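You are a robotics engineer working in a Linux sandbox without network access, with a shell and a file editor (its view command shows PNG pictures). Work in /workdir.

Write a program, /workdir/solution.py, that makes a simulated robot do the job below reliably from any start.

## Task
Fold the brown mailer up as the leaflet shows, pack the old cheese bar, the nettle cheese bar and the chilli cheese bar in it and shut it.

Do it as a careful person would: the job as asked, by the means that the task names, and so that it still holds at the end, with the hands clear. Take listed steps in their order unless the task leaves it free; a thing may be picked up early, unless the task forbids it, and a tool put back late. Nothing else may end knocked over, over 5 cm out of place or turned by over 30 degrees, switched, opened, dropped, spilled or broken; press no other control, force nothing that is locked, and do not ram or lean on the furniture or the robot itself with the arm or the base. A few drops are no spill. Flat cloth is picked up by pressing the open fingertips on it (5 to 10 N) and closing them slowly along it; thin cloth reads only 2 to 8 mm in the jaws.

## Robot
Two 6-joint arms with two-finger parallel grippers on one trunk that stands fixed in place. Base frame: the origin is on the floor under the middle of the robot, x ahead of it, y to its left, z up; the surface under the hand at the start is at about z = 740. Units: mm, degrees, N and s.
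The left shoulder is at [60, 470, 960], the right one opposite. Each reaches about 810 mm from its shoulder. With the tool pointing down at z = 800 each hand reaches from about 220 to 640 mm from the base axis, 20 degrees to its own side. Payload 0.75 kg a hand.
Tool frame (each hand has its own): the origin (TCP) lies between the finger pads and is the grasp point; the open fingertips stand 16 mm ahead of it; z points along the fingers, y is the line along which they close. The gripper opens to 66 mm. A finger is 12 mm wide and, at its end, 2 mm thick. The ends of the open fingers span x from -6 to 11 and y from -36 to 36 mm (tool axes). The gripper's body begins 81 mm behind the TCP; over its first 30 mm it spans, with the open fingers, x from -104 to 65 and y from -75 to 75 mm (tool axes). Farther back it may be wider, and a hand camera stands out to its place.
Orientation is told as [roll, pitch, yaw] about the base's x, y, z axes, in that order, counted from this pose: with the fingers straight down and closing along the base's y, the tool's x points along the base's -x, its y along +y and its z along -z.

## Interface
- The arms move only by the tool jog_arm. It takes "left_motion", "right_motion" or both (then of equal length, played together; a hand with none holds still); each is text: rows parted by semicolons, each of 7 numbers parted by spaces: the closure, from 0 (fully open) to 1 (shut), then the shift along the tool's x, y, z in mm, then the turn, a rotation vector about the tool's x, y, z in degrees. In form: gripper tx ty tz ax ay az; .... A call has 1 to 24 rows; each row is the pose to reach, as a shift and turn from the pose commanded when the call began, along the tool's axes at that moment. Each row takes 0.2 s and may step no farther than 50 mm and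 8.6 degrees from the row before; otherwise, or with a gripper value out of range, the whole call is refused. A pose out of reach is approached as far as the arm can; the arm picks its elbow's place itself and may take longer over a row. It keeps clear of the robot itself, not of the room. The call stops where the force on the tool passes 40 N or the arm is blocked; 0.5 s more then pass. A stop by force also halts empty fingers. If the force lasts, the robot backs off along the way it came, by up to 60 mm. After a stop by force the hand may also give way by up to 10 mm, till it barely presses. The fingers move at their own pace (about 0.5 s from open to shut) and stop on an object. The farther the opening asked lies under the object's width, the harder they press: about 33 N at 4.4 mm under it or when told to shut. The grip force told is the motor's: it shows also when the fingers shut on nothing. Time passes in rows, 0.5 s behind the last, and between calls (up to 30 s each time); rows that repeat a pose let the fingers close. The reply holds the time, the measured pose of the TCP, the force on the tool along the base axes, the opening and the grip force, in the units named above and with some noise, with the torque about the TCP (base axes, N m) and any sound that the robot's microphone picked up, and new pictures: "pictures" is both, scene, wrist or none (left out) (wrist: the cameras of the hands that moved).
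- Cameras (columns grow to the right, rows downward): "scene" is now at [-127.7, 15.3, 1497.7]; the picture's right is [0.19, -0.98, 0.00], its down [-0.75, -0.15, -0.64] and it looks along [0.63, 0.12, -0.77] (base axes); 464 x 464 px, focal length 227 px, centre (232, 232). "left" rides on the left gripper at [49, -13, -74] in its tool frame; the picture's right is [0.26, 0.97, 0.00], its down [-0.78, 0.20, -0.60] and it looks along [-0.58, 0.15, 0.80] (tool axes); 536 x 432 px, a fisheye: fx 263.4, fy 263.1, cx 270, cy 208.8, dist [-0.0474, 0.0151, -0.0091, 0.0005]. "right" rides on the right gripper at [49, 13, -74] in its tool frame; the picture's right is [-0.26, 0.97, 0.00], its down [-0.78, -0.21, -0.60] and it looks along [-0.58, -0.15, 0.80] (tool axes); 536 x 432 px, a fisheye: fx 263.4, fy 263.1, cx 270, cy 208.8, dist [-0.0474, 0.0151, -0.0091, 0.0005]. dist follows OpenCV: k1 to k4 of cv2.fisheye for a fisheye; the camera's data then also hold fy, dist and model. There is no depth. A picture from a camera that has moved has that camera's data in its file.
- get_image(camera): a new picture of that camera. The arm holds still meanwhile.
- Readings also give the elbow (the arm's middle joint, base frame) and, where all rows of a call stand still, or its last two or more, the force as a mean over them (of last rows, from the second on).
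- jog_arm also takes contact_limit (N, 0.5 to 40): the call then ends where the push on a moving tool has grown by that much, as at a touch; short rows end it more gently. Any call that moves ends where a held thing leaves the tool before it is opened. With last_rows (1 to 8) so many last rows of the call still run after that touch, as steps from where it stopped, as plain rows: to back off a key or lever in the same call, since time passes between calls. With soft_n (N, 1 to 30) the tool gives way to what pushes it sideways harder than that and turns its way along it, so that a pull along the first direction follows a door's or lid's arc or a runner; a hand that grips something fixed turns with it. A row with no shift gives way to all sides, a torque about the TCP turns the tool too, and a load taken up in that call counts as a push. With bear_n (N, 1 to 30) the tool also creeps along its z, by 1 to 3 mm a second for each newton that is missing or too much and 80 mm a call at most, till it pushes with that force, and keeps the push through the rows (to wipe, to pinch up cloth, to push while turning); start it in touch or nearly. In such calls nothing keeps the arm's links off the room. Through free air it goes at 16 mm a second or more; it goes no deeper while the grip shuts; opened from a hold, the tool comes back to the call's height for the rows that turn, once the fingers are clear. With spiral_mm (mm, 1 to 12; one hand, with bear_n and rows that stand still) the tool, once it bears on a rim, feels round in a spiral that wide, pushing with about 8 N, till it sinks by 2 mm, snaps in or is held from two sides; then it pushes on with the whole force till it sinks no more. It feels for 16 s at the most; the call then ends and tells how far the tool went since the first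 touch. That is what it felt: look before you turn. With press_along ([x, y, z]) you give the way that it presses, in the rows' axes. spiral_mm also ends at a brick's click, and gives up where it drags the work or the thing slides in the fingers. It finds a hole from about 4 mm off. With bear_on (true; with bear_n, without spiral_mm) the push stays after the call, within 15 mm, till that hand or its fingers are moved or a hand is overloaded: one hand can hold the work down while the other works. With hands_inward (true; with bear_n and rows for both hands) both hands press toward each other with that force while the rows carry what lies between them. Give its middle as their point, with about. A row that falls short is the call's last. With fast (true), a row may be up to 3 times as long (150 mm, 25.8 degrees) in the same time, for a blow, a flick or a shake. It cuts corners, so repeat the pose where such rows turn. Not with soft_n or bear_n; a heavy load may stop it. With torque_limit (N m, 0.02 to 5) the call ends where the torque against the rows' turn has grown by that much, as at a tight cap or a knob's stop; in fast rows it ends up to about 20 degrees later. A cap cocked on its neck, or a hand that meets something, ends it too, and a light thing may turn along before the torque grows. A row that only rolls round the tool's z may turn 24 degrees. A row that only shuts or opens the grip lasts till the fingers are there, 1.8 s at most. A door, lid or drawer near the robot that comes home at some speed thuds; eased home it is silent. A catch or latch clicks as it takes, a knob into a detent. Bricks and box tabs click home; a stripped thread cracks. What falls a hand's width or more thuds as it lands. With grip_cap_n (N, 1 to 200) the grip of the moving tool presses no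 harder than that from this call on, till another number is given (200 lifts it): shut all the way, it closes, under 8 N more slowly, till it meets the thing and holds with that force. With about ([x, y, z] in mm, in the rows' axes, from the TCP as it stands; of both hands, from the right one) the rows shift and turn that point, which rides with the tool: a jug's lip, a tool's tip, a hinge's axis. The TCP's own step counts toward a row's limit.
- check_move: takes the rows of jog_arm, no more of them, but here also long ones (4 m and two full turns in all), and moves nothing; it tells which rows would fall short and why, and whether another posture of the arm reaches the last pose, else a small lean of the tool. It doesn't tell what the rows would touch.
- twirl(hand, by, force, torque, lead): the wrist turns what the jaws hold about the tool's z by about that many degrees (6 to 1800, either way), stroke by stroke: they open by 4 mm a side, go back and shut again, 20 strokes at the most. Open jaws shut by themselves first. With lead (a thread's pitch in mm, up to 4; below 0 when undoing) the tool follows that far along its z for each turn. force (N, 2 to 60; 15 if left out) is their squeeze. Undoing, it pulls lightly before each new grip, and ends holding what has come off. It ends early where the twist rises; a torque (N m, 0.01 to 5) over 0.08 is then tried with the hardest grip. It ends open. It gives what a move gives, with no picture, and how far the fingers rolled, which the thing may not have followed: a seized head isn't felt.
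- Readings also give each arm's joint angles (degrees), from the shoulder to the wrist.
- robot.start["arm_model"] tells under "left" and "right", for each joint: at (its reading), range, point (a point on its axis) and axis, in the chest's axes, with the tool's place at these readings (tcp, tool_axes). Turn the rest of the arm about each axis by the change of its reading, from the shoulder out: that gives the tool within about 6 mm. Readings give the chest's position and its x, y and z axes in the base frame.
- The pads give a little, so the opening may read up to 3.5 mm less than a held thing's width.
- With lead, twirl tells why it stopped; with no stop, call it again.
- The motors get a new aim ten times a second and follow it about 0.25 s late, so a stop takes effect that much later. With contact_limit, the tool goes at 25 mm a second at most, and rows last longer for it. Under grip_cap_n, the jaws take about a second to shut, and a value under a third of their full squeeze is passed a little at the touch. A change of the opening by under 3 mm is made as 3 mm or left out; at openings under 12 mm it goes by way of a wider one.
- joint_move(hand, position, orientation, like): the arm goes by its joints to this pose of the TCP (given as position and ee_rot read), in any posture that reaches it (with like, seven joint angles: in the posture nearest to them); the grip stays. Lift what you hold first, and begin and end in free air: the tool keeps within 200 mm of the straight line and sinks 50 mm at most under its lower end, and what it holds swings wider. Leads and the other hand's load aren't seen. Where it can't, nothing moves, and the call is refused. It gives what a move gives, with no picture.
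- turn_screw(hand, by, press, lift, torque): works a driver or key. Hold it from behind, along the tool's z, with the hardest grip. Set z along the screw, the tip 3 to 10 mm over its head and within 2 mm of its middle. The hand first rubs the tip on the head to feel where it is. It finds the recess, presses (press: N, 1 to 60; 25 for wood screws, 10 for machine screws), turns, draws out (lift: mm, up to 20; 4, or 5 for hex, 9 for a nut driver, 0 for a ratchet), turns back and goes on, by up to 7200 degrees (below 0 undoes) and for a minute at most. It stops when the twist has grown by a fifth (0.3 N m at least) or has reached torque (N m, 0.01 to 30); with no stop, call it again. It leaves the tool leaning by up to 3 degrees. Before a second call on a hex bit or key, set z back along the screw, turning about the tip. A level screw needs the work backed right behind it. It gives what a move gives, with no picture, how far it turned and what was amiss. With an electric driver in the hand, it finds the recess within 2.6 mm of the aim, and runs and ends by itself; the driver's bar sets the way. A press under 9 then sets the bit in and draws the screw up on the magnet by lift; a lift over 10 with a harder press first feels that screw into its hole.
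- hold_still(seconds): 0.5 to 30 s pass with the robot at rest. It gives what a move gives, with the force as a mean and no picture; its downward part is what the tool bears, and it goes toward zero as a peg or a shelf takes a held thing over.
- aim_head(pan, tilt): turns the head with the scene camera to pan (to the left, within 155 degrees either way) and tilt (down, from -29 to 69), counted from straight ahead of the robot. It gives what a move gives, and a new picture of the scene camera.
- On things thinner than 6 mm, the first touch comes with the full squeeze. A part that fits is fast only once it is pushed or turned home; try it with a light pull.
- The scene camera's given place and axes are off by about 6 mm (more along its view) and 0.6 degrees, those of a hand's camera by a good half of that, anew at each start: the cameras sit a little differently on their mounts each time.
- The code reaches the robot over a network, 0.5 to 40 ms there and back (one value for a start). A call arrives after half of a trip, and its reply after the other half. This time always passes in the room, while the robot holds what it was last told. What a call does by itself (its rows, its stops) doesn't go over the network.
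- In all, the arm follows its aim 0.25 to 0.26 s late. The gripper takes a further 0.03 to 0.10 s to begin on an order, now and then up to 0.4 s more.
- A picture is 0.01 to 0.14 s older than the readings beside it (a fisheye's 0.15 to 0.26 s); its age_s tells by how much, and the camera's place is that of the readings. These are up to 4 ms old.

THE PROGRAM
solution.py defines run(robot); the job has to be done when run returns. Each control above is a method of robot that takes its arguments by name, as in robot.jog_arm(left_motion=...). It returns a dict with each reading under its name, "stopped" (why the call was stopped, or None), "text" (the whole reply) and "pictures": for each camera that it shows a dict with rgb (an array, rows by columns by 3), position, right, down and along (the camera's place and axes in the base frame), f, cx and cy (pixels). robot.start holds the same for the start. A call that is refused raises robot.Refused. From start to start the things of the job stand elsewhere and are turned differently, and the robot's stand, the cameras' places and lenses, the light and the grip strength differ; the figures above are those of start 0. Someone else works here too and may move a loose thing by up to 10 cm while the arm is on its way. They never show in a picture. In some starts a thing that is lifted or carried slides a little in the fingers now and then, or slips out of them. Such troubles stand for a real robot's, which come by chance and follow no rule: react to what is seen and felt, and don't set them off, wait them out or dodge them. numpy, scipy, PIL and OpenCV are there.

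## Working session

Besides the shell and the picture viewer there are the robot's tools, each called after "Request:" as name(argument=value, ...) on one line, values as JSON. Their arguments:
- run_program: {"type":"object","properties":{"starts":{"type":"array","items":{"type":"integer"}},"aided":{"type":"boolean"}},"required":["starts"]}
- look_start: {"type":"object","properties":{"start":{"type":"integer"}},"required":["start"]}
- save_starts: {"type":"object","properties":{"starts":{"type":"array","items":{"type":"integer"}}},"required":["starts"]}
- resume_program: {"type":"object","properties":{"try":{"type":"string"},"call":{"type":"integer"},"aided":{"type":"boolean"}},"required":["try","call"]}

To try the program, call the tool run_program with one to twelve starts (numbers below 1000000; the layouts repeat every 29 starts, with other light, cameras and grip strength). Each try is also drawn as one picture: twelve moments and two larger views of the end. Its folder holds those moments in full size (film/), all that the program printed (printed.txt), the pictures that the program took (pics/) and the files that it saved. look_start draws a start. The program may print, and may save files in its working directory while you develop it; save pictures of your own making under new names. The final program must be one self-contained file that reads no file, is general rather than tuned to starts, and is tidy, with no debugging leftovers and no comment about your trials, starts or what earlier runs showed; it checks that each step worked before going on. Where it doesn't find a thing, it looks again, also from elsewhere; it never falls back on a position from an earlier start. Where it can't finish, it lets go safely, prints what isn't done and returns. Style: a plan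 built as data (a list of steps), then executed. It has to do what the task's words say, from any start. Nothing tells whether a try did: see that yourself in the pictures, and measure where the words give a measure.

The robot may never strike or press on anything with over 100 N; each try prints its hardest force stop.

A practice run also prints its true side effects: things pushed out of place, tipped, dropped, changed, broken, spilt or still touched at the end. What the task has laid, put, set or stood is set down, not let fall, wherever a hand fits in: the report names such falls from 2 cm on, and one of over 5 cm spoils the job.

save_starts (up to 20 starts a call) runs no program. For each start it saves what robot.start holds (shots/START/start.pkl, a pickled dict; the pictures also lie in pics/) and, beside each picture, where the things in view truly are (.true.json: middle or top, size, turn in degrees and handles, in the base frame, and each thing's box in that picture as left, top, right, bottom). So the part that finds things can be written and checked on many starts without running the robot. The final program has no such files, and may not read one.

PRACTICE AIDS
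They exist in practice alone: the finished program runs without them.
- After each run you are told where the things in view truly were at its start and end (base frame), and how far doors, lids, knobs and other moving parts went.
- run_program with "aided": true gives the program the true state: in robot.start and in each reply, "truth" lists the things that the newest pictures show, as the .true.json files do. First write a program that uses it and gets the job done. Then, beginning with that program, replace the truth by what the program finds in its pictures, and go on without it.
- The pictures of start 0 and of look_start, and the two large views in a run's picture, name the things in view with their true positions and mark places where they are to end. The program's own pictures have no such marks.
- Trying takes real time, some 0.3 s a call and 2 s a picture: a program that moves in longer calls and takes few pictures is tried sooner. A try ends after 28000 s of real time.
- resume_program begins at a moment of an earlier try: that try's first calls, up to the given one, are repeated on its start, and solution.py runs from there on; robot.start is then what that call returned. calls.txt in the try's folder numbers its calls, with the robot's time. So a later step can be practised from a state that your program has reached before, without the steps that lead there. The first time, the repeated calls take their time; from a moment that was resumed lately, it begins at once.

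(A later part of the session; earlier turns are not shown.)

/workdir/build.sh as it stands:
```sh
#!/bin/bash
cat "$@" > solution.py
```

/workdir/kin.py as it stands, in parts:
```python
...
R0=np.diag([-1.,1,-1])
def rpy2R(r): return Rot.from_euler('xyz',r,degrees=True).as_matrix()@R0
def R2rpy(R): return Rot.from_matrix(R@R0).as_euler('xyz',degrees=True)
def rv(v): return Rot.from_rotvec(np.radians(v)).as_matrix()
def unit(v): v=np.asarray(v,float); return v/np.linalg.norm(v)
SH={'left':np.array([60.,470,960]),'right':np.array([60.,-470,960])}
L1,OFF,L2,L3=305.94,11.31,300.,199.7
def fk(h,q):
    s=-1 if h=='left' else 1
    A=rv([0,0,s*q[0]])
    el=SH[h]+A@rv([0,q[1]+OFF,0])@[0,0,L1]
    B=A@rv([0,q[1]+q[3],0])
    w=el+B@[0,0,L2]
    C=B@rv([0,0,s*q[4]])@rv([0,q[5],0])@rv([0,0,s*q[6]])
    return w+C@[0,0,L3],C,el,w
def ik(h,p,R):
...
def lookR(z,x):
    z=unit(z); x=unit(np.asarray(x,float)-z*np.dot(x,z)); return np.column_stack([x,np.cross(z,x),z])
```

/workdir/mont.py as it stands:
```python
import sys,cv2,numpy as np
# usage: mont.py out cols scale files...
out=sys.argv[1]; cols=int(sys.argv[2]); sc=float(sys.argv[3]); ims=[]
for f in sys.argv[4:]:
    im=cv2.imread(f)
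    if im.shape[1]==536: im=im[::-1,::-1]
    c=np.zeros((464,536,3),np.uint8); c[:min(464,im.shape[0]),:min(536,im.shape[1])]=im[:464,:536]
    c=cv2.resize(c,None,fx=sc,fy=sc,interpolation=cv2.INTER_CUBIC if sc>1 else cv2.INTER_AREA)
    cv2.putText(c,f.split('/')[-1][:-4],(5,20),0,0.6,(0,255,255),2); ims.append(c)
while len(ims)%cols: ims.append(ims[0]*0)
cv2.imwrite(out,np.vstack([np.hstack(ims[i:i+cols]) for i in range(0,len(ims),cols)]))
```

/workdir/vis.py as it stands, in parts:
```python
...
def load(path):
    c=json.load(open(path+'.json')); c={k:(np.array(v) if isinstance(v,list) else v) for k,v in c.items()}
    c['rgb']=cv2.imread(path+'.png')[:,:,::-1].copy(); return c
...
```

View /workdir/tmp/a.png

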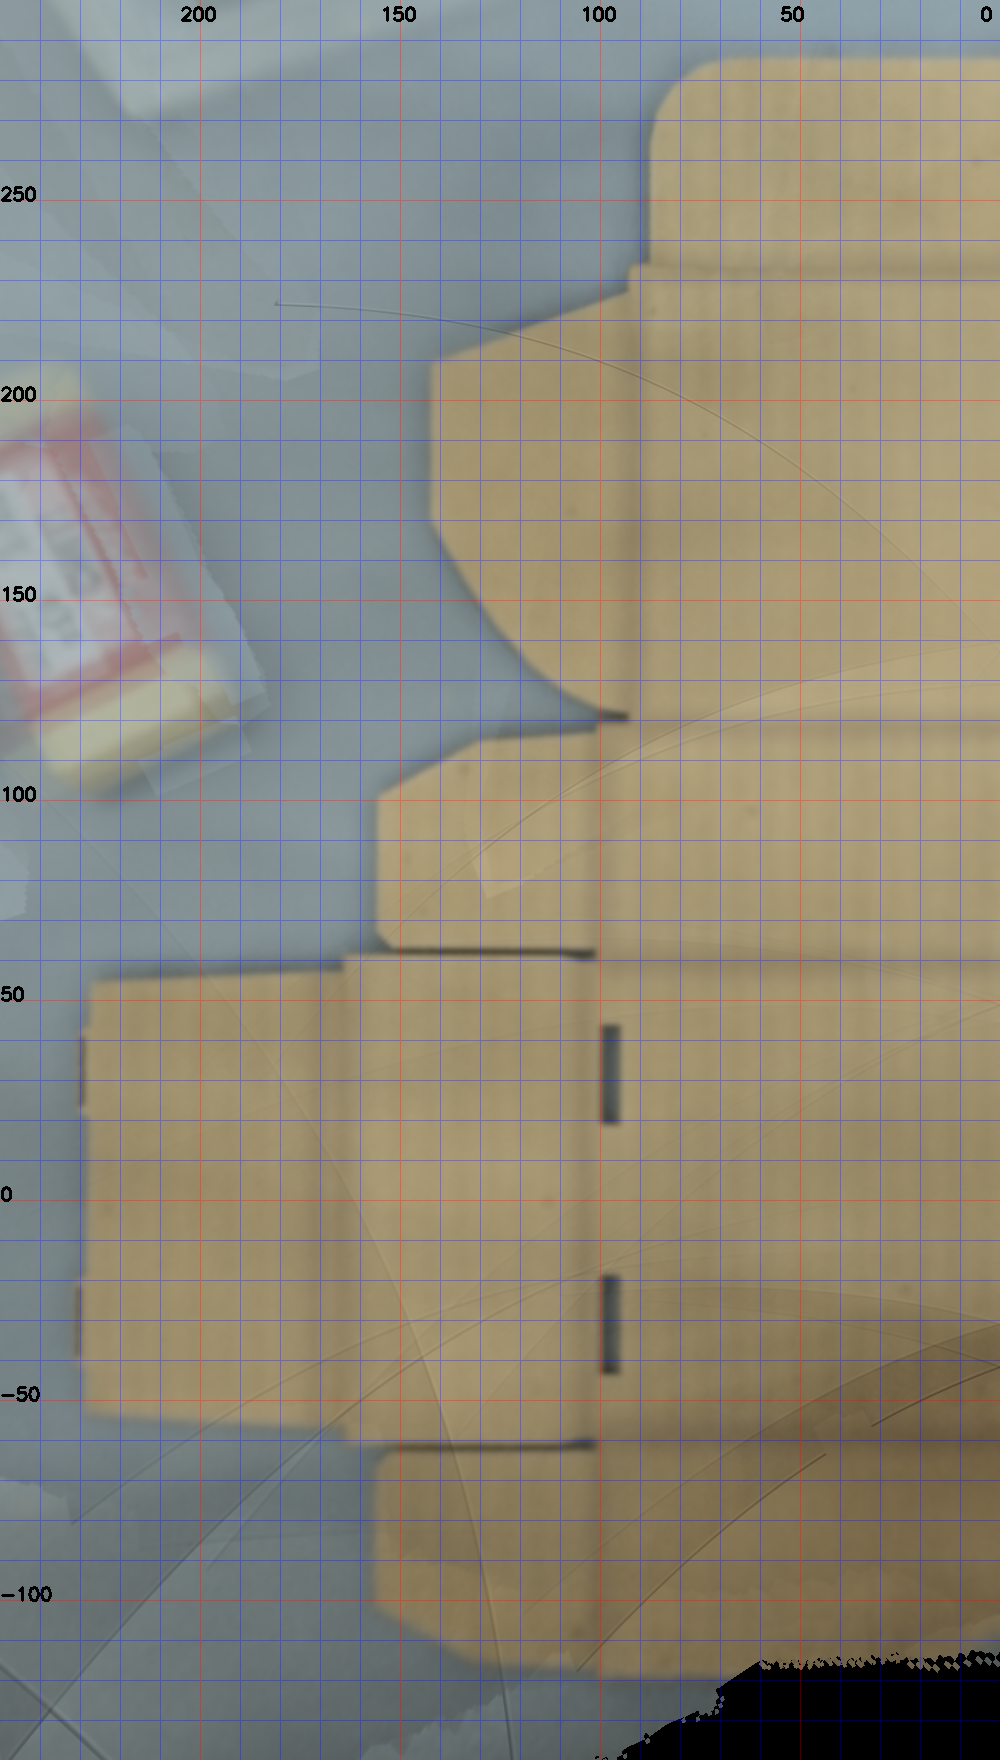

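```bash
cd /workdir
cat > e1.py <<'EOF'
import pickle
def run(robot):
    rng=np.random.default_rng(int(abs(robot.start['left_position'][1])))
    log=[]
    cmd={}
    for h,s in (('left',1),('right',-1)):
        p=np.array([350,s*220,930.]);R=rpy2R([-s*20,0,0])
        r=robot.joint_move(hand=h,position=list(p),orientation=list(R2rpy(R)));cmd[h]=(p,R)
        log.append((dict(cmd),r))
    for i in range(70):
        mo={};new={}
        big=i%5==0
        for h,s in (('left',1),('right',-1)):
            p,R=cmd[h]
            while True:
                if big:
                    p2=np.array([rng.uniform(300,480),s*rng.uniform(110,330),rng.uniform(830,950)]);R2=rv([0,0,rng.uniform(-20,20)])@rpy2R([-s*rng.uniform(0,45),rng.uniform(-20,20),0])@rv([0,0,rng.uniform(-30,30)])
                else:
                    k=[0,25,8,3,15][i%5]
                    p2=p+unit(rng.normal(size=3))*k;R2=R@rv(rng.normal(size=3)*k*.1)
                q=ik(h,p2,R2)
                if q is not None and q[1]<65 and q[3]>20 and 20<q[5]<115: break
            new[h]=(p2,R2)
        n=max(1,max(int(np.ceil(max(np.linalg.norm(new[h][0]-cmd[h][0])/20,np.degrees(Rot.from_matrix(cmd[h][1].T@new[h][1]).magnitude())/6))) for h in cmd))
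        for h in cmd:
            p,R=cmd[h];d=R.T@(new[h][0]-p);w=np.degrees(Rot.from_matrix(R.T@new[h][1]).as_rotvec())
            mo[h+'_motion']=';'.join('0 '+' '.join('%.3f'%x for x in np.r_[d,w]*(j+1)/n) for j in range(n))
        r=robot.jog_arm(**mo);cmd=new
        if r['stopped']: print(i,r['stopped']);break
        log.append((dict(cmd),r))
        if i%10==3:
            r=robot.hold_still(seconds=1.5);log.append((dict(cmd),r))
    print(r['text'][:60])
    pickle.dump(log,open('track.pkl','wb'))
EOF
./build.sh kin.py e1.py
```

```text
(no output)
```

Request:
run_program(starts=[0,3])

```text
start 0: the program ran to its end; ended at 95 s after 79 calls; force stops 0; side effects: none; picture: runs/007_start0/film.png
truly, at the start (base frame, mm): brown mailer middle [294.0, 18.0, 741.0], turned -78.0 degrees; old cheese bar middle [312.0, 483.0, 749.0], turned 85.0 degrees; brown mailer inside top [298.0, 19.0, 743.0], turned -78.0 degrees; nettle cheese bar middle [341.0, 338.0, 749.0], turned -34.0 degrees; chilli cheese bar middle [487.0, -175.0, 749.0], turned -15.0 degrees; brown mailer front wall middle [208.0, 0.0, 741.0], turned to 0.0 degrees (shut 90.0, open 0.0); brown mailer back wall middle [381.0, 36.0, 741.0], turned to -0.0 degrees (shut 90.0, open 0.0); brown mailer left inner wall middle [254.0, 212.0, 741.0], turned to 0.0 degrees (shut 90.0, open 0.0); brown mailer left back ear middle [354.0, 159.0, 741.0], turned to 0.0 degrees (shut 90.0, open 0.0); brown mailer right outer wall middle [321.0, -112.0, 741.0], turned to -0.0 degrees (shut 90.0, open 0.0); brown mailer left wall top middle [260.0, 180.0, 741.0], turned to 0.0 degrees (shut 90.0, open 0.0); brown mailer right front ear middle [235.0, -123.0, 741.0], turned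 to -0.0 degrees (shut 90.0, open 0.0); brown mailer left outer wall middle [267.0, 148.0, 741.0], turned to -0.0 degrees (shut 90.0, open 0.0); brown mailer right back ear middle [405.0, -88.0, 741.0], turned to 0.0 degrees (shut 90.0, open 0.0); brown mailer right wall top middle [328.0, -145.0, 741.0], turned to 0.0 degrees (shut 90.0, open 0.0); brown mailer left lid wing middle [444.0, 165.0, 741.0], turned to 0.0 degrees (shut 90.0, open 0.0)
truly, at the end (base frame, mm): brown mailer middle [294.0, 18.0, 741.0], turned -78.0 degrees; old cheese bar middle [312.0, 483.0, 749.0], turned 85.0 degrees; brown mailer inside top [298.0, 19.0, 743.0], turned -78.0 degrees; nettle cheese bar middle [341.0, 338.0, 749.0], turned -34.0 degrees; chilli cheese bar middle [487.0, -175.0, 749.0], turned -15.0 degrees; brown mailer left lid wing middle [444.0, 165.0, 741.0], turned to 0.0 degrees (shut 90.0, open 0.0); brown mailer left back ear middle [354.0, 159.0, 741.0], turned to 0.0 degrees (shut 90.0, open 0.0); brown mailer right inner wall middle [335.0, -176.0, 741.0], turned to 0.0 degrees (shut 90.0, open 0.0); brown mailer right wall top middle [328.0, -145.0, 741.0], turned to 0.0 degrees (shut 90.0, open 0.0); brown mailer lid middle [466.0, 54.0, 741.0], turned to -0.0 degrees (shut 90.0, open 0.0); brown mailer back wall middle [381.0, 36.0, 741.0], turned to -0.0 degrees (shut 90.0, open 0.0); brown mailer right back ear middle [405.0, -88.0, 741.0], turned to 0.0 degrees (shut 90.0, open 0.0); brown mailer right outer wall middle [321.0, -112.0, 741.0], turned to -0.0 degrees (shut 90.0, open 0.0); brown mailer tuck flap middle [548.0, 70.0, 741.0], turned to -0.0 degrees (shut 90.0, open 0.0); brown mailer left outer wall middle [267.0, 148.0, 741.0], turned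 to -0.0 degrees (shut 90.0, open 0.0); brown mailer right lid wing middle [490.0, -58.0, 741.0], turned to 0.0 degrees (shut 90.0, open 0.0)
truly, parts that move: brown mailer front wall turns from 90 (shut) to 0 (open) degrees: 0 at the start, 0 to 0 on the way, 0 at the end; brown mailer back wall turns from 90 (shut) to 0 (open) degrees: -0 at the start, -0 to -0 on the way, -0 at the end; brown mailer left inner wall turns from 90 (shut) to 0 (open) degrees: 0 at the start, 0 to 0 on the way, 0 at the end; brown mailer left back ear turns from 90 (shut) to 0 (open) degrees: 0 at the start, 0 to 0 on the way, 0 at the end; brown mailer right outer wall turns from 90 (shut) to 0 (open) degrees: -0 at the start, -0 to -0 on the way, -0 at the end; brown mailer left wall top turns from 90 (shut) to 0 (open) degrees: 0 at the start, 0 to 0 on the way, 0 at the end; brown mailer right front ear turns from 90 (shut) to 0 (open) degrees: -0 at the start, -0 to -0 on the way, -0 at the end; brown mailer left outer wall turns from 90 (shut) to 0 (open) degrees: -0 at the start, -0 to -0 on the way, -0 at the end
time_s: 95.2
left_position: [407.8, 119.9, 832.6]
left_ee_ro

start 3: the program ran to its end; ended at 96 s after 79 calls; force stops 0; side effects: none; picture: runs/007_start3/film.png
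truly, at the start (base frame, mm): brown mailer middle [324.0, -38.0, 741.0], turned -92.0 degrees; old cheese bar middle [474.0, 174.0, 749.0], turned 117.0 degrees; brown mailer inside top [328.0, -38.0, 743.0], turned -92.0 degrees; nettle cheese bar middle [381.0, 240.0, 749.0], turned 75.0 degrees; chilli cheese bar middle [524.0, -335.0, 749.0], turned 174.0 degrees; brown mailer right back ear middle [406.0, -167.0, 741.0], turned to 0.0 degrees (shut 90.0, open 0.0); brown mailer right outer wall middle [319.0, -171.0, 741.0], turned to -0.0 degrees (shut 90.0, open 0.0); brown mailer right wall top middle [318.0, -204.0, 741.0], turned to 0.0 degrees (shut 90.0, open 0.0); brown mailer right inner wall middle [317.0, -236.0, 741.0], turned to 0.0 degrees (shut 90.0, open 0.0); brown mailer right lid wing middle [496.0, -158.0, 741.0], turned to 0.0 degrees (shut 90.0, open 0.0); brown mailer left inner wall middle [331.0, 160.0, 741.0], turned to 0.0 degrees (shut 90.0, open 0.0); brown mailer left wall top middle [330.0, 128.0, 741.0], turned to 0.0 degrees (shut 90.0, open 0.0); brown mailer back wall middle [412.0, -41.0, 741.0], turned to -0.0 degrees (shut 90.0, open 0.0); brown mailer left outer wall middle [328.0, 95.0, 741.0], turned to -0.0 degrees (shut 90.0, open 0.0); brown mailer right front ear middle [232.0, -161.0, 741.0], turned to -0.0 degrees (shut 90.0, open 0.0); brown mailer left front ear middle [241.0, 91.0, 741.0], turned to -0.0 degrees (shut 90.0, open 0.0)
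truly, at the end (base frame, mm): brown mailer middle [324.0, -38.0, 741.0], turned -92.0 degrees; old cheese bar middle [474.0, 174.0, 749.0], turned 117.0 degrees; brown mailer inside top [328.0, -38.0, 743.0], turned -92.0 degrees; nettle cheese bar middle [381.0, 240.0, 749.0], turned 75.0 degrees; chilli cheese bar middle [524.0, -335.0, 749.0], turned 174.0 degrees; brown mailer right inner wall middle [317.0, -236.0, 741.0], turned to 0.0 degrees (shut 90.0, open 0.0); brown mailer left inner wall middle [331.0, 160.0, 741.0], turned to 0.0 degrees (shut 90.0, open 0.0); brown mailer right back ear middle [406.0, -167.0, 741.0], turned to 0.0 degrees (shut 90.0, open 0.0); brown mailer right wall top middle [318.0, -204.0, 741.0], turned to 0.0 degrees (shut 90.0, open 0.0); brown mailer left wall top middle [330.0, 128.0, 741.0], turned to 0.0 degrees (shut 90.0, open 0.0); brown mailer right lid wing middle [496.0, -158.0, 741.0], turned to 0.0 degrees (shut 90.0, open 0.0); brown mailer right outer wall middle [319.0, -171.0, 741.0], turned to -0.0 degrees (shut 90.0, open 0.0); brown mailer left back ear middle [415.0, 85.0, 741.0], turned to 0.0 degrees (shut 90.0, open 0.0); brown mailer left outer wall middle [328.0, 95.0, 741.0], turned to -0.0 degrees (shut 90.0, open 0.0); brown mailer left lid wing middle [504.0, 69.0, 741.0], turned to 0.0 degrees (shut 90.0, open 0.0); brown mailer right front ear middle [232.0, -161.0, 741.0], turned to -0.0 degrees (shut 90.0, open 0.0)
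truly, parts that move: brown mailer right back ear turns from 90 (shut) to 0 (open) degrees: 0 at the start, 0 to 0 on the way, 0 at the end; brown mailer right outer wall turns from 90 (shut) to 0 (open) degrees: -0 at the start, -0 to -0 on the way, -0 at the end; brown mailer right wall top turns from 90 (shut) to 0 (open) degrees: 0 at the start, 0 to 0 on the way, 0 at the end; brown mailer right inner wall turns from 90 (shut) to 0 (open) degrees: 0 at the start, 0 to 0 on the way, 0 at the end; brown mailer right lid wing turns from 90 (shut) to 0 (open) degrees: 0 at the start, 0 to 0 on the way, 0 at the end; brown mailer left inner wall turns from 90 (shut) to 0 (open) degrees: 0 at the start, 0 to 0 on the way, 0 at the end; brown mailer left wall top turns from 90 (shut) to 0 (open) degrees: 0 at the start, 0 to 0 on the way, 0 at the end; brown mailer back wall turns from 90 (shut) to 0 (open) degrees: -0 at the start, -0 to -0 on the way, -0 at the end
time_s: 95.9
left_position: [439.9, 329.3, 854.5]
left_ee_ro
```

```bash
cd /workdir; cat > t_track.py <<'EOF'
from kin import *
import pickle
np.set_printoptions(precision=2,suppress=True,linewidth=200)
J=[0,1,3,4,5,6]
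log=pickle.load(open('runs/007_start0/track.pkl','rb'))
h='right';prev=None
for c,r in log[:32]:
    qc=ik(h,*c[h])[J];qm=ik(h,np.array(r[h+'_position']),rpy2R(r[h+'_ee_rot']))[J];qr=np.array(r[h+'_joint angles'])[J]
    if prev is not None: print('dcmd',(qc-prev[0]),'dq',qr-prev[1],'err',qr-qc,'p',np.array(r[h+'_position'])-c[h][0],r[h+'_wrist_force'])
    prev=(qc,qr)
EOF
python3 t_track.py
```

```text
Traceback (most recent call last):
  File "/workdir/t_track.py", line 8, in <module>
    qc=ik(h,*c[h])[J];qm=ik(h,np.array(r[h+'_position']),rpy2R(r[h+'_ee_rot']))[J];qr=np.array(r[h+'_joint angles'])[J]
             ~^^^
KeyError: 'right'
```

```bash
cd /workdir; sed -i 's/for c,r in log\[:32\]/for c,r in log[1:32]/' t_track.py; python3 t_track.py
```

```text
dcmd [  3.28  10.94   6.02  51.6  -14.     6.94] dq [  3.    9.6   6.2  51.4 -14.2   7.1] err [-0.24  0.25 -0.14 -0.45  0.34  0.23] p [ 0.65 -1.45 -1.25] [0.8, 0.1, 3.0]
dcmd [-4.3   2.87 -0.93  0.35  3.96 -6.1 ] dq [-3.8  2.7 -0.2  0.4  3.3 -5.6] err [ 0.26  0.08  0.59 -0.4  -0.32  0.74] p [-4.42 -1.82 -4.44] [-5.5, -2.3, 1.1]
dcmd [-1.06  0.89 -1.43 -0.25  1.44 -0.33] dq [-1.1  0.9 -1.3 -0.2  1.3 -0.5] err [ 0.22  0.1   0.73 -0.35 -0.46  0.57] p [-4.99 -2.1  -5.69] [-5.0, -2.1, 2.1]
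dcmd [-0.35  0.56 -0.97 -1.05  0.74  0.81] dq [-0.3  0.7 -0.9 -0.5  0.9 -0.2] err [ 0.27  0.24  0.8   0.2  -0.3  -0.44] p [-5.27 -1.08 -5.32] [-5.3, -2.9, 0.8]
dcmd [0. 0. 0. 0. 0. 0.] dq [-0.1  0.  -0.1 -0.1  0.   0.1] err [ 0.17  0.24  0.7   0.1  -0.3  -0.34] p [-4.47 -1.58 -5.22] [-4.7, -2.4, 0.5]
dcmd [-0.73  2.54 -0.87  0.2   0.37  0.16] dq [-0.7  2.4 -0.6  0.4  0.3  0.1] err [ 0.2   0.1   0.97  0.31 -0.36 -0.4 ] p [-5.28 -2.1  -5.28] [-5.4, -3.2, 2.3]
dcmd [ -2.37  -2.96 -17.59 -75.14   7.37  29.08] dq [ -2.6  -1.8 -17.4 -74.9   7.4  29.1] err [-0.03  1.26  1.16  0.55 -0.33 -0.38] p [ -7.33  -2.41 -16.13] [-0.6, -1.4, -3.9]
dcmd [-1.61 -1.74  1.22 -3.93 -1.39 -0.41] dq [-1.5 -1.6  0.4 -4.2 -0.9  0.1] err [0.08 1.41 0.34 0.28 0.16 0.13] p [ -4.47  -0.92 -13.22] [8.0, 4.6, -1.9]
dcmd [-0.56  1.74 -2.63  1.07  1.52 -1.53] dq [-0.4  0.3 -1.8  0.6  1.2 -1.3] err [ 0.24 -0.03  1.17 -0.19 -0.16  0.36] p [-6.18 -1.51 -5.43] [-5.9, -2.6, -1.0]
dcmd [-0.46  0.23 -0.26  0.59 -0.36 -1.09] dq [-0.4  0.4 -0.6  0.5  0.1 -1.1] err [ 0.3   0.13  0.83 -0.28  0.3   0.35] p [-6.13 -1.25 -5.94] [-6.1, -2.7, 0.1]
dcmd [ 2.07 -1.76  0.43 -2.86  0.96  0.62] dq [ 1.7 -0.1  0.  -2.2  0.9  0. ] err [-0.07  1.8   0.39  0.38  0.24 -0.28] p [ -4.49  -2.13 -16.64] [2.8, 1.0, -4.0]
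dcmd [  6.86  -1.33   9.51  29.91  13.65 -30.53] dq [  6.9  -2.7   9.1  29.1  13.3 -30. ] err [-0.03  0.43 -0.02 -0.43 -0.12  0.26] p [ 0.59 -1.59 -3.06] [1.2, 0.1, 1.8]
dcmd [ 3.61 -1.72  3.89 -0.14 -3.85  3.04] dq [ 3.5 -0.5  3.8  0.3 -3.5  2.8] err [-0.14  1.65 -0.11  0.    0.24  0.02] p [-1.88 -2.55 -9.86] [6.8, 3.9, -2.3]
dcmd [ 0.34 -0.26  1.88  0.45 -2.23  0.23] dq [ 0.2 -0.4  2.   0.3 -2.2 -0.1] err [-0.28  1.51  0.01 -0.15  0.27 -0.31] p [-1.67 -3.74 -9.52] [6.2, 4.0, -1.9]
dcmd [ 0.21  0.49 -0.3   0.45  0.27 -0.43] dq [ 0.3  0.   0.1  0.3 -0.2 -0.2] err [-0.19  1.02  0.41 -0.29 -0.21 -0.08] p [-2.1  -3.78 -8.04] [1.6, 2.0, -2.1]
dcmd [0. 0. 0. 0. 0. 0.] dq [0.  0.  0.  0.1 0.  0. ] err [-0.19  1.02  0.41 -0.19 -0.21 -0.08] p [-2.2  -3.58 -7.94] [1.4, 1.7, -1.5]
dcmd [-0.22 -1.41  3.14 -0.33 -1.18 -0.65] dq [ 0.  -1.2  3.  -0.3 -0.9 -0.5] err [ 0.03  1.23  0.27 -0.16  0.07  0.07] p [-3.32 -2.69 -8.5 ] [6.2, 5.1, -2.7]
dcmd [-16.71  -5.87  -0.52  23.88   7.67 -28.37] dq [-16.7  -5.7  -0.2  23.3   7.5 -27.9] err [ 0.05  1.4   0.59 -0.74 -0.1   0.53] p [ -4.02  -2.89 -12.2 ] [0.9, 1.5, -4.8]
dcmd [-2.25  3.4   2.2   2.9  -0.01 -2.45] dq [-2.2  2.2  1.6  3.3  0.  -2.8] err [ 0.1   0.21 -0.01 -0.34 -0.09  0.19] p [-0.51 -0.28 -1.88] [0.7, 0.8, 1.7]
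dcmd [ 1.48 -2.06  0.13 -2.2  -0.77  2.83] dq [ 1.3 -0.7  0.2 -1.6 -0.6  2.4] err [-0.08  1.57  0.05  0.27  0.08 -0.24] p [-1.55 -0.63 -8.81] [4.8, 2.7, -2.9]
dcmd [-0.18 -0.4  -0.04  0.12  0.15  0.61] dq [ 0.  -0.6  0.1 -0.4  0.   0.9] err [ 0.1   1.37  0.19 -0.25 -0.06  0.05] p [-2.35 -0.91 -9.2 ] [5.6, 2.1, -2.4]
dcmd [-1.91 -0.28 -0.42  1.03 -0.67 -0.16] dq [-1.7 -0.2 -0.1  0.8 -0.6  0.1] err [ 0.31  1.45  0.51 -0.48  0.01  0.31] p [ -5.39  -0.88 -11.74] [2.7, 1.0, -4.4]
dcmd [ -2.61  15.83  -9.99 -21.58 -24.08  18.18] dq [ -2.9  14.8 -10.1 -21.  -23.4  17.8] err [ 0.02  0.42  0.41  0.09  0.68 -0.07] p [-6.02 -0.38 -4.66] [-5.7, -2.4, 0.8]
dcmd [  1.13   1.7    2.25   7.08 -10.86  -3.7 ] dq [  0.7   1.6   1.6   6.6 -10.9  -3.8] err [-0.41  0.32 -0.24 -0.39  0.64 -0.17] p [-0.37 -3.16 -1.92] [0.9, 0.5, 3.2]
dcmd [-0.88  0.1   0.23 -0.2  -0.27 -0.78] dq [-0.4  0.2  0.1 -0.5 -0.4  0.1] err [ 0.07  0.42 -0.37 -0.69  0.51  0.7 ] p [-0.98  0.19 -1.9 ] [1.3, -0.3, 2.5]
dcmd [ 0.03  0.28 -0.4  -1.44 -0.17  1.42] dq [-0.1  0.2  0.  -0.7 -0.3  0.6] err [-0.06  0.34  0.03  0.05  0.37 -0.12] p [-2.46 -0.32 -2.48] [-0.7, 0.4, 2.1]
dcmd [0. 0. 0. 0. 0. 0.] dq [0. 0. 0. 0. 0. 0.] err [-0.06  0.34  0.03  0.05  0.37 -0.12] p [-2.56 -0.52 -2.78] [-1.6, -0.3, 1.7]
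dcmd [ 1.35 -0.19 -2.46 -9.59 -0.31 10.58] dq [ 1.1  0.  -1.9 -9.  -0.5  9.9] err [-0.31  0.52  0.59  0.64  0.18 -0.8 ] p [-5.46 -2.95 -6.89] [-4.8, -2.6, 1.2]
dcmd [ -7.79 -10.75  -5.39  14.11  38.7  -50.51] dq [ -7.4  -9.4  -5.3  13.1  38.3 -49.6] err [ 0.08  1.87  0.68 -0.36 -0.21  0.11] p [ -3.94  -1.24 -16.42] [0.9, 0.3, -4.7]
dcmd [ 1.78  1.36 -3.78 -3.75 -3.58  6.61] dq [ 1.6 -0.1 -3.5 -3.2 -3.3  6. ] err [-0.1   0.41  0.96  0.19  0.07 -0.5 ] p [-5.25 -1.3  -7.9 ] [-5.6, -1.5, -0.6]
```

```bash
cd /workdir; cat > t_track.py <<'EOF'
from kin import *
import pickle
np.set_printoptions(precision=3,suppress=True,linewidth=200)
J=[0,1,3,4,5,6]
def jac(h,q):
    p0,R0_,_,_=fk(h,q);Jm=np.zeros((6,6))
    for k,j in enumerate(J):
        q2=np.array(q,float);q2[j]+=1e-3;p,R,_,_=fk(h,q2);Jm[:3,k]=(p-p0)/np.radians(1e-3);Jm[3:,k]=Rot.from_matrix(R@R0_.T).as_rotvec()/np.radians(1e-3)
    return Jm
for st in (0,3):
  log=pickle.load(open(f'runs/007_start{st}/track.pkl','rb'))[1:]
  for h in ('left','right'):
    QC=np.array([ik(h,*c[h])[J] for c,r in log]);Q7=np.array([r[h+'_joint angles'] for c,r in log]);Q=Q7[:,J]
    QM=np.array([ik(h,np.array(r[h+'_position']),rpy2R(r[h+'_ee_rot']))[J] for c,r in log])
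    E=Q-QC;dQ=np.diff(Q,axis=0,prepend=Q[:1])
    Js=np.array([jac(h,q) for q in Q7])
    tau=np.array([Jm.T@np.r_[np.array(r[h+'_wrist_force'])/1000,r[h+'_torque']] for Jm,(c,r) in zip(Js,log)])
    print(st,h,'pose-vs-joints',(QM-Q).mean(0),(QM-Q).std(0))
    for k in range(6):
        m=np.abs(dQ[:,k])>0.5; g=Js[:,2,k]/1000
        A=np.c_[np.ones(len(Q)),g,np.sign(dQ[:,k]),np.sign(dQ[:,k])*np.abs(g)]
        x=np.linalg.lstsq(A[m]+0,E[m,k],rcond=1e-4)[0];rs=(E[m,k]-A[m]@x)
        A2=np.c_[np.ones(len(Q)),g,E[:,k]];y=np.linalg.lstsq(A2,tau[:,k],rcond=1e-4)[0]
        print('  j',k,m.sum(),'b,g,f,fg',x,'rms',rs.std().round(3),' tau~',y,(tau[:,k]-A2@y).std().round(3))
EOF
python3 t_track.py
```

```text
0 left pose-vs-joints [ 0.01  -0.087  0.119  0.004 -0.067  0.033] [0.036 0.039 0.05  0.071 0.053 0.087]
  j 0 43 b,g,f,fg [-0.006  0.    -0.154 -0.   ] rms 0.106  tau~ [ 0.088 -0.     0.332] 0.512
  j 1 35 b,g,f,fg [ 0.28  -1.824 -0.445 -0.469] rms 0.139  tau~ [-0.395  0.359  0.892] 0.614
  j 2 45 b,g,f,fg [-0.239 -1.741 -0.275 -0.557] rms 0.21  tau~ [0.07  1.92  2.911] 0.841
  j 3 45 b,g,f,fg [ 0.122 -4.239 -0.174  0.322] rms 0.242  tau~ [ 0.058 -2.321 -0.082] 0.232
  j 4 42 b,g,f,fg [ 0.041 -0.551 -0.334  1.861] rms 0.241  tau~ [ 0.226  0.801 -0.391] 0.888
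  j 5 57 b,g,f,fg [ 0.037  0.    -0.152 -0.   ] rms 0.31  tau~ [ 0.003 -0.    -0.004] 0.041
0 right pose-vs-joints [ 0.009 -0.079  0.103  0.006 -0.052  0.038] [0.039 0.038 0.044 0.081 0.05  0.082]
  j 0 43 b,g,f,fg [-0.007  0.    -0.109 -0.   ] rms 0.147  tau~ [-0.006  0.     0.131] 0.404
  j 1 38 b,g,f,fg [ 0.007 -2.004 -0.305 -0.872] rms 0.233  tau~ [-0.698 -0.938  0.7  ] 0.625
  j 2 44 b,g,f,fg [ 0.687  1.066 -0.264 -0.723] rms 0.184  tau~ [-2.528 -5.276  3.067] 0.813
  j 3 44 b,g,f,fg [-0.142 -1.234 -0.371  0.898] rms 0.332  tau~ [ 0.036 -1.466 -0.073] 0.208
  j 4 49 b,g,f,fg [ 0.015 -0.75  -0.356  2.508] rms 0.188  tau~ [ 0.051 -2.986 -0.277] 0.949
  j 5 51 b,g,f,fg [ 0.074  0.    -0.22  -0.   ] rms 0.354  tau~ [ 0.002 -0.    -0.016] 0.036
3 left pose-vs-joints [ 0.009 -0.09   0.119  0.023 -0.065  0.017] [0.042 0.04  0.05  0.096 0.055 0.101]
  j 0 42 b,g,f,fg [-0.052  0.    -0.143 -0.   ] rms 0.122  tau~ [-0.015  0.     0.748] 0.523
  j 1 38 b,g,f,fg [-0.272 -2.909  0.44  -2.661] rms 0.143  tau~ [0.7   2.559 0.582] 0.618
  j 2 43 b,g,f,fg [-0.087 -1.835 -0.934  1.86 ] rms 0.25  tau~ [ 1.77  10.527  3.384] 0.814
  j 3 47 b,g,f,fg [ 0.237 -2.915 -0.035 -2.795] rms 0.316  tau~ [ 0.048 -1.184  0.013] 0.202
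  j 4 45 b,g,f,fg [ 0.056 -2.319 -0.233 -0.153] rms 0.247  tau~ [-0.163  3.412 -0.69 ] 0.98
  j 5 54 b,g,f,fg [-0.123  0.    -0.196 -0.   ] rms 0.333  tau~ [-0.005  0.    -0.024] 0.04
3 right pose-vs-joints [ 0.003 -0.085  0.111  0.009 -0.056  0.035] [0.033 0.036 0.047 0.057 0.047 0.056]
  j 0 39 b,g,f,fg [ 0.013 -0.    -0.122 -0.   ] rms 0.105  tau~ [-0.009  0.    -0.677] 0.536
  j 1 38 b,g,f,fg [ 0.451 -1.42  -0.406 -0.761] rms 0.26  tau~ [-1.31  -3.165  0.453] 0.593
  j 2 49 b,g,f,fg [ 0.078 -0.633 -0.713  1.203] rms 0.212  tau~ [-0.836 -0.182  3.724] 0.909
  j 3 44 b,g,f,fg [ 0.131 -5.043 -0.111 -1.343] rms 0.207  tau~ [-0.068  0.187  0.026] 0.224
  j 4 47 b,g,f,fg [ 0.111 -2.949 -0.189 -1.136] rms 0.217  tau~ [  0.26  -10.644  -2.043] 1.031
  j 5 48 b,g,f,fg [ 0.053  0.    -0.192 -0.   ] rms 0.242  tau~ [-0.     0.    -0.021] 0.037
```

```bash
cd /workdir; sed -i 's/L1,OFF,L2,L3=305.94,11.31,300.,199.7/L1,OFF,L2,L3=305.85,11.227,300.,199.7/' kin.py; python3 t_track.py | grep pose-vs; python3 -c "
import cv2,numpy as np
ims=[]
for f,b in [('031_left',(205,130,405,280)),('034_left',(190,100,390,280)),('029_left',(205,130,405,280))]:
    im=cv2.imread(f'runs/005_start0/pics/{f}.png')[::-1,::-1][80:280,200:400]
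    ims.append(cv2.resize((255*(im/255)**.6).astype(np.uint8),None,fx=3.2,fy=3.2,interpolation=cv2.INTER_CUBIC))
cv2.imwrite('tmp/a.png',np.hstack(ims))"
```

```text
0 left pose-vs-joints [ 0.01  -0.007  0.02  -0.005 -0.053  0.047] [0.036 0.038 0.05  0.068 0.053 0.085]
0 right pose-vs-joints [ 0.009  0.002  0.004 -0.005 -0.039  0.053] [0.039 0.037 0.043 0.076 0.051 0.077]
3 left pose-vs-joints [ 0.009 -0.009  0.021  0.013 -0.052  0.031] [0.042 0.04  0.049 0.089 0.054 0.095]
3 right pose-vs-joints [ 0.003 -0.002  0.011  0.002 -0.042  0.046] [0.033 0.036 0.046 0.054 0.047 0.054]
```

View /workdir/tmp/a.png

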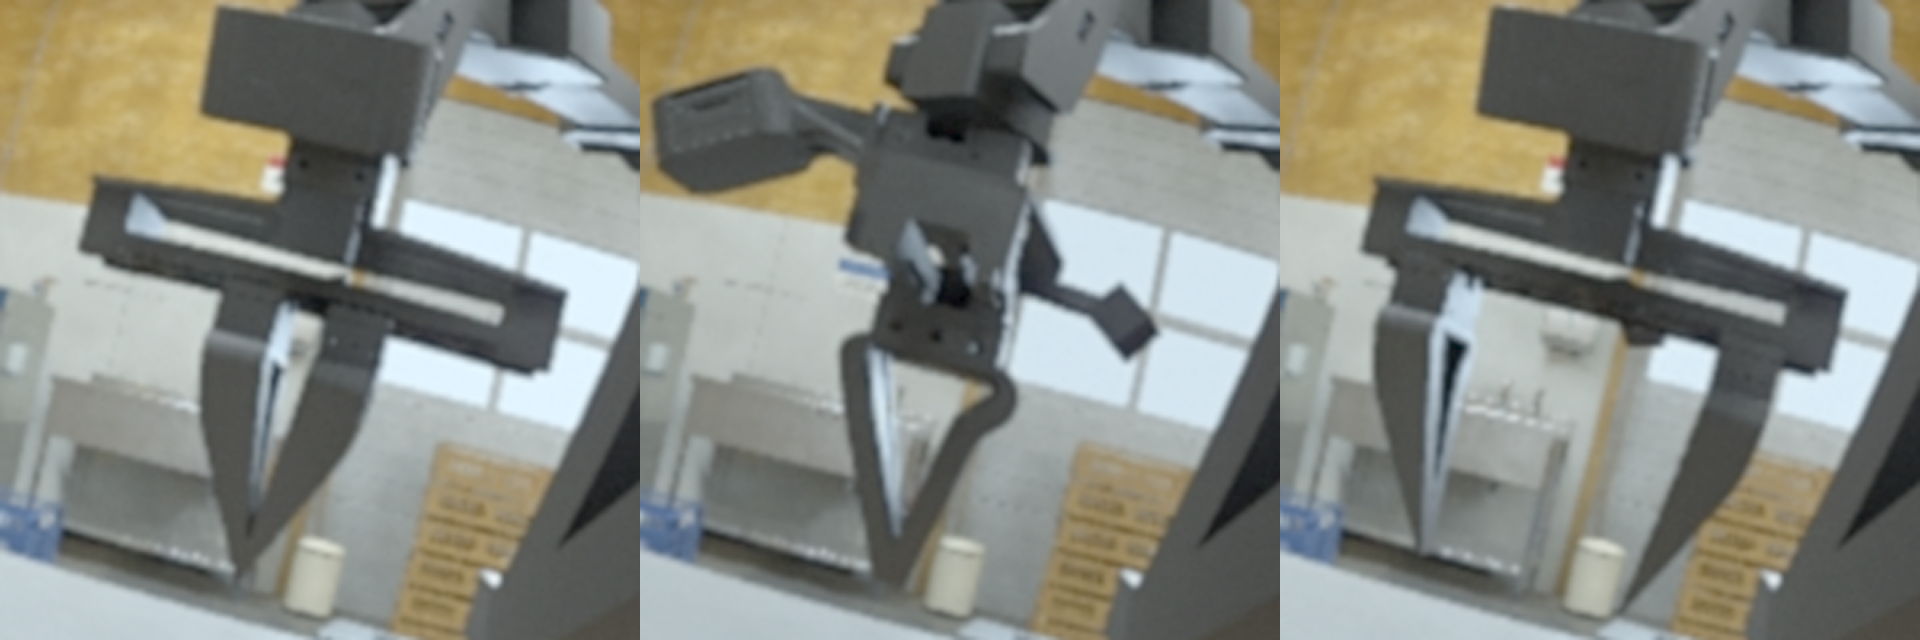

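```bash
cd /workdir; cat > arm0.py <<'EOF'
import pickle
JI=[0,1,3,4,5,6]
FRIC=np.array([.14,.63,0,.45,.3,.3,.2])
def sag(h,q):
    p,C,el,w=fk(h,q); s=-1 if h=='left' else 1
    A=rv([0,0,s*q[0]]); ax=A[:,1]; B=A@rv([0,q[1]+q[3],0]); ax5=B@rv([0,0,s*q[4]])[:,1]
    g=lambda a,o:np.cross(a,p-o)[2]/1000
    return np.array([0,.15-1.9*g(ax,SH[h]),0,.35,-3.5*g(s*B[:,2],w),-1.3*g(ax5,w),0])
def slerp(Ra,Rb,t): return Ra@Rot.from_rotvec(Rot.from_matrix(Ra.T@Rb).as_rotvec()*t).as_matrix()
def ang(Ra,Rb): return np.degrees(Rot.from_matrix(Ra.T@Rb).magnitude())
class Arm:
    def __init__(s,h,dp,dw):
        s.h=h; s.dp=np.array(dp,float); s.dR=rv(dw); s.grip=0.; s.state=np.zeros(7)
    # true = read * D (tool side)
    def true(s,p,R): return p+R@s.dp,R@s.dR
    def motor(s,p,R): Rm=R@s.dR.T; return p-Rm@s.dp,Rm
    def read(s,r): return s.true(np.array(r[s.h+'_position']),rpy2R(r[s.h+'_ee_rot']))
    def joints(s,p,R):
        q=ik(s.h,*s.motor(p,R))
        if q is None: raise RuntimeError('unreachable %s %s'%(s.h,p))
        return q
    def comp(s,p,R):
        q=s.joints(p,R); dq=(q-s.q+180)%360-180; s.state=np.clip(s.state+dq/.1,-1,1); s.q=q; s.des=(p,R)
        return fk(s.h,q-sag(s.h,q)+FRIC*s.state)[:2]
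class Rig:
    def __init__(s,robot,cal):
        s.robot=robot; s.last=robot.start; s.arm={h:Arm(h,*cal[h]) for h in cal}; s.B=np.eye(3); s.o=np.zeros(3)
    def resume(s):
        for h,a in s.arm.items():
            p,R=a.read(s.last); a.grip=1-s.last[h+'_opening']/66
            s.jump(h,p,R,world=True)
    def frame(s,x,y,yaw): s.B=rv([0,0,yaw]); s.o=np.array([x,y,740.])
    def jump(s,h,p,R,tip=(0,0,0),world=False):
        a=s.arm[h]; p=np.array(p,float)
        if not world: p=s.o+s.B@p; R=s.B@R
        p=p-R@tip; a.q=q=a.joints(p,R); a.state[:]=0; a.des=(p,R); a.cmd=fk(h,q-sag(h,q))[:2]
        s.last=s.robot.joint_move(hand=h,position=[float(x) for x in a.cmd[0]],orientation=[float(x) for x in R2rpy(a.cmd[1])],like=[float(x) for x in q])
    def where(s,h,tip=(0,0,0)):
        p,R=s.arm[h].read(s.last); return s.B.T@(p+R@tip-s.o)
    def go(s,step=10.,pictures=None,**paths):
        """paths: hand -> list of dict(p,R,tip,g); way points of both hands are passed together"""
        n=max(len(v) for v in paths.values()); rows={h:[] for h in paths}
        for i in range(n):
            seg={}; m=1
            for h,v in paths.items():
                a=s.arm[h]; w=v[min(i,len(v)-1)]; tip=np.array(w.get('tip',(0,0,0)),float); p0,Ra=a.des; p0=p0+Ra@tip
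                Rb=s.B@w['R'] if 'R' in w else Ra
                p1=s.o+s.B@np.array(w['p'],float) if 'p' in w else p0+s.B@np.array(w.get('d',(0,0,0)),float)*(i<len(v))
                seg[h]=(p0,p1,Ra,Rb,tip,a.grip,w.get('g',a.grip))
                m=max(m,np.linalg.norm(p1-p0)/w.get('step',step),ang(Ra,Rb)/6,w.get('n',1))
            m=int(np.ceil(m-1e-6))
            for h,(p0,p1,Ra,Rb,tip,g0,g1) in seg.items():
                a=s.arm[h]
                for k in range(1,m+1):
                    R=slerp(Ra,Rb,k/m); rows[h].append((g0+(g1-g0)*k/m,*a.comp(p0+(p1-p0)*k/m-R@tip,R)))
                a.grip=g1
        N=len(next(iter(rows.values())))
        for i in range(0,N,24):
            kw={}
            for h in rows:
                a=s.arm[h]; p,R=a.cmd
                kw[h+'_motion']=';'.join('%.3f '%g+' '.join('%.3f'%x for x in np.r_[R.T@(P-p),np.degrees(Rot.from_matrix(R.T@Q).as_rotvec())]) for g,P,Q in rows[h][i:i+24])
                a.cmd=rows[h][min(N,i+24)-1][1:]
            if pictures and i+24>=N: kw['pictures']=pictures
            s.last=s.robot.jog_arm(**kw)
            if s.last['stopped']: print('STOP',s.last['stopped']); raise RuntimeError('stopped')
        return s.last
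    def say(s,tag,h,tip=(0,0,0)):
        a=s.arm[h]; d=s.B.T@(a.des[0]+a.des[1]@tip-s.o)
        print(tag,h[0],'at',s.where(h,tip).round(1),'want',d.round(1),'F',(s.B.T@s.last[h+'_wrist_force']).round(0),'op',s.last[h+'_opening'],'|',truth(s.last),s.last.get('sound',''))
def truth(r):
    o=[]
    for t in r.get('truth',{}).get('things',[]) if isinstance(r.get('truth'),dict) else r.get('truth',[]):
        n=t['name'].replace('brown mailer','').split()
        if t['name']=='brown mailer': o.append('M%d,%d,%d y%d t%d'%(*t['centre'],t['yaw']+90,t['tilt']))
        elif 'now' in t and abs(t['now'])>.4: o.append(''.join(w[0] for w in n)+'=%.0f'%t['now'])
    return ' '.join(sorted(o))
def tilt(az,t,down='y',roll=0):
    """fingers lean t degrees from straight down toward azimuth az; the named tool axis is the one that points down"""
    z=rv([0,0,az])@[np.sin(np.radians(t)),0,-np.cos(np.radians(t))]; d=rv([0,0,az])@[-np.cos(np.radians(t)),0,-np.sin(np.radians(t))]
    x={'x':d,'-x':-d,'y':np.cross(d,z),'-y':-np.cross(d,z)}[down]
    return lookR(z,x)@rv([0,0,roll])
def cal0():
    o={}
    for h,t,w in (('left',(2.5,6.3,-5.6),(-1.3,2.1,1.2)),('right',(-1.1,7.9,1.3),(-.6,-1.9,-.35))): o[h]=(R0@np.array(t)*.7,R0@np.array(w))
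    return o
EOF
cat > e1.py <<'EOF'
def run(robot):
    r=Rig(robot,cal0()); r.frame(294,18,12)
    r.jump('right',(40,-290,120),tilt(90,50,'-y'))
    r.jump('left',(20,30,120),tilt(-70,20,'x'))
    print(r.last['left_joint angles'],r.last['right_joint angles'])
    T=(3.5,0,16); TR=(3.5,-34,16)
    for g in (0,.25,.5,.75,1):
        r.go(left=[dict(g=g,n=3)],right=[dict(g=g,n=3)],pictures='wrist'); print(r.last['left_opening'],r.last['right_opening'])
    r.go(right=[dict(g=0,n=2)])
    r.go(left=[dict(p=(20,-40,20),tip=T)],right=[dict(p=(0,-250,20),tip=TR)]); r.say('a','left',T); r.say('a','right',TR)
    for z in (10,5,0,-5,-10):
        r.go(step=3,left=[dict(p=(20,-40,z+3),tip=T)],right=[dict(p=(0,-250,z),tip=TR)]); r.say('a','left',T); r.say('a','right',TR)
    r.go(right=[dict(p=(0,-240,-5),tip=TR)],left=[{}],pictures='both'); r.say('b','right',TR)
    for y in (-232,-226,-220,-214):
        r.go(step=2,right=[dict(p=(0,y,-5),tip=TR)],pictures='both'); r.say('b','right',TR)
    for y,z in ((-214,5),(-212,15),(-206,30)):
        r.go(step=2,right=[dict(p=(0,y,z),tip=TR)],pictures='both'); r.say('b','right',TR)
    robot.get_image(camera='left')
EOF
./build.sh kin.py arm0.py e1.py
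```

```text
(no output)
```

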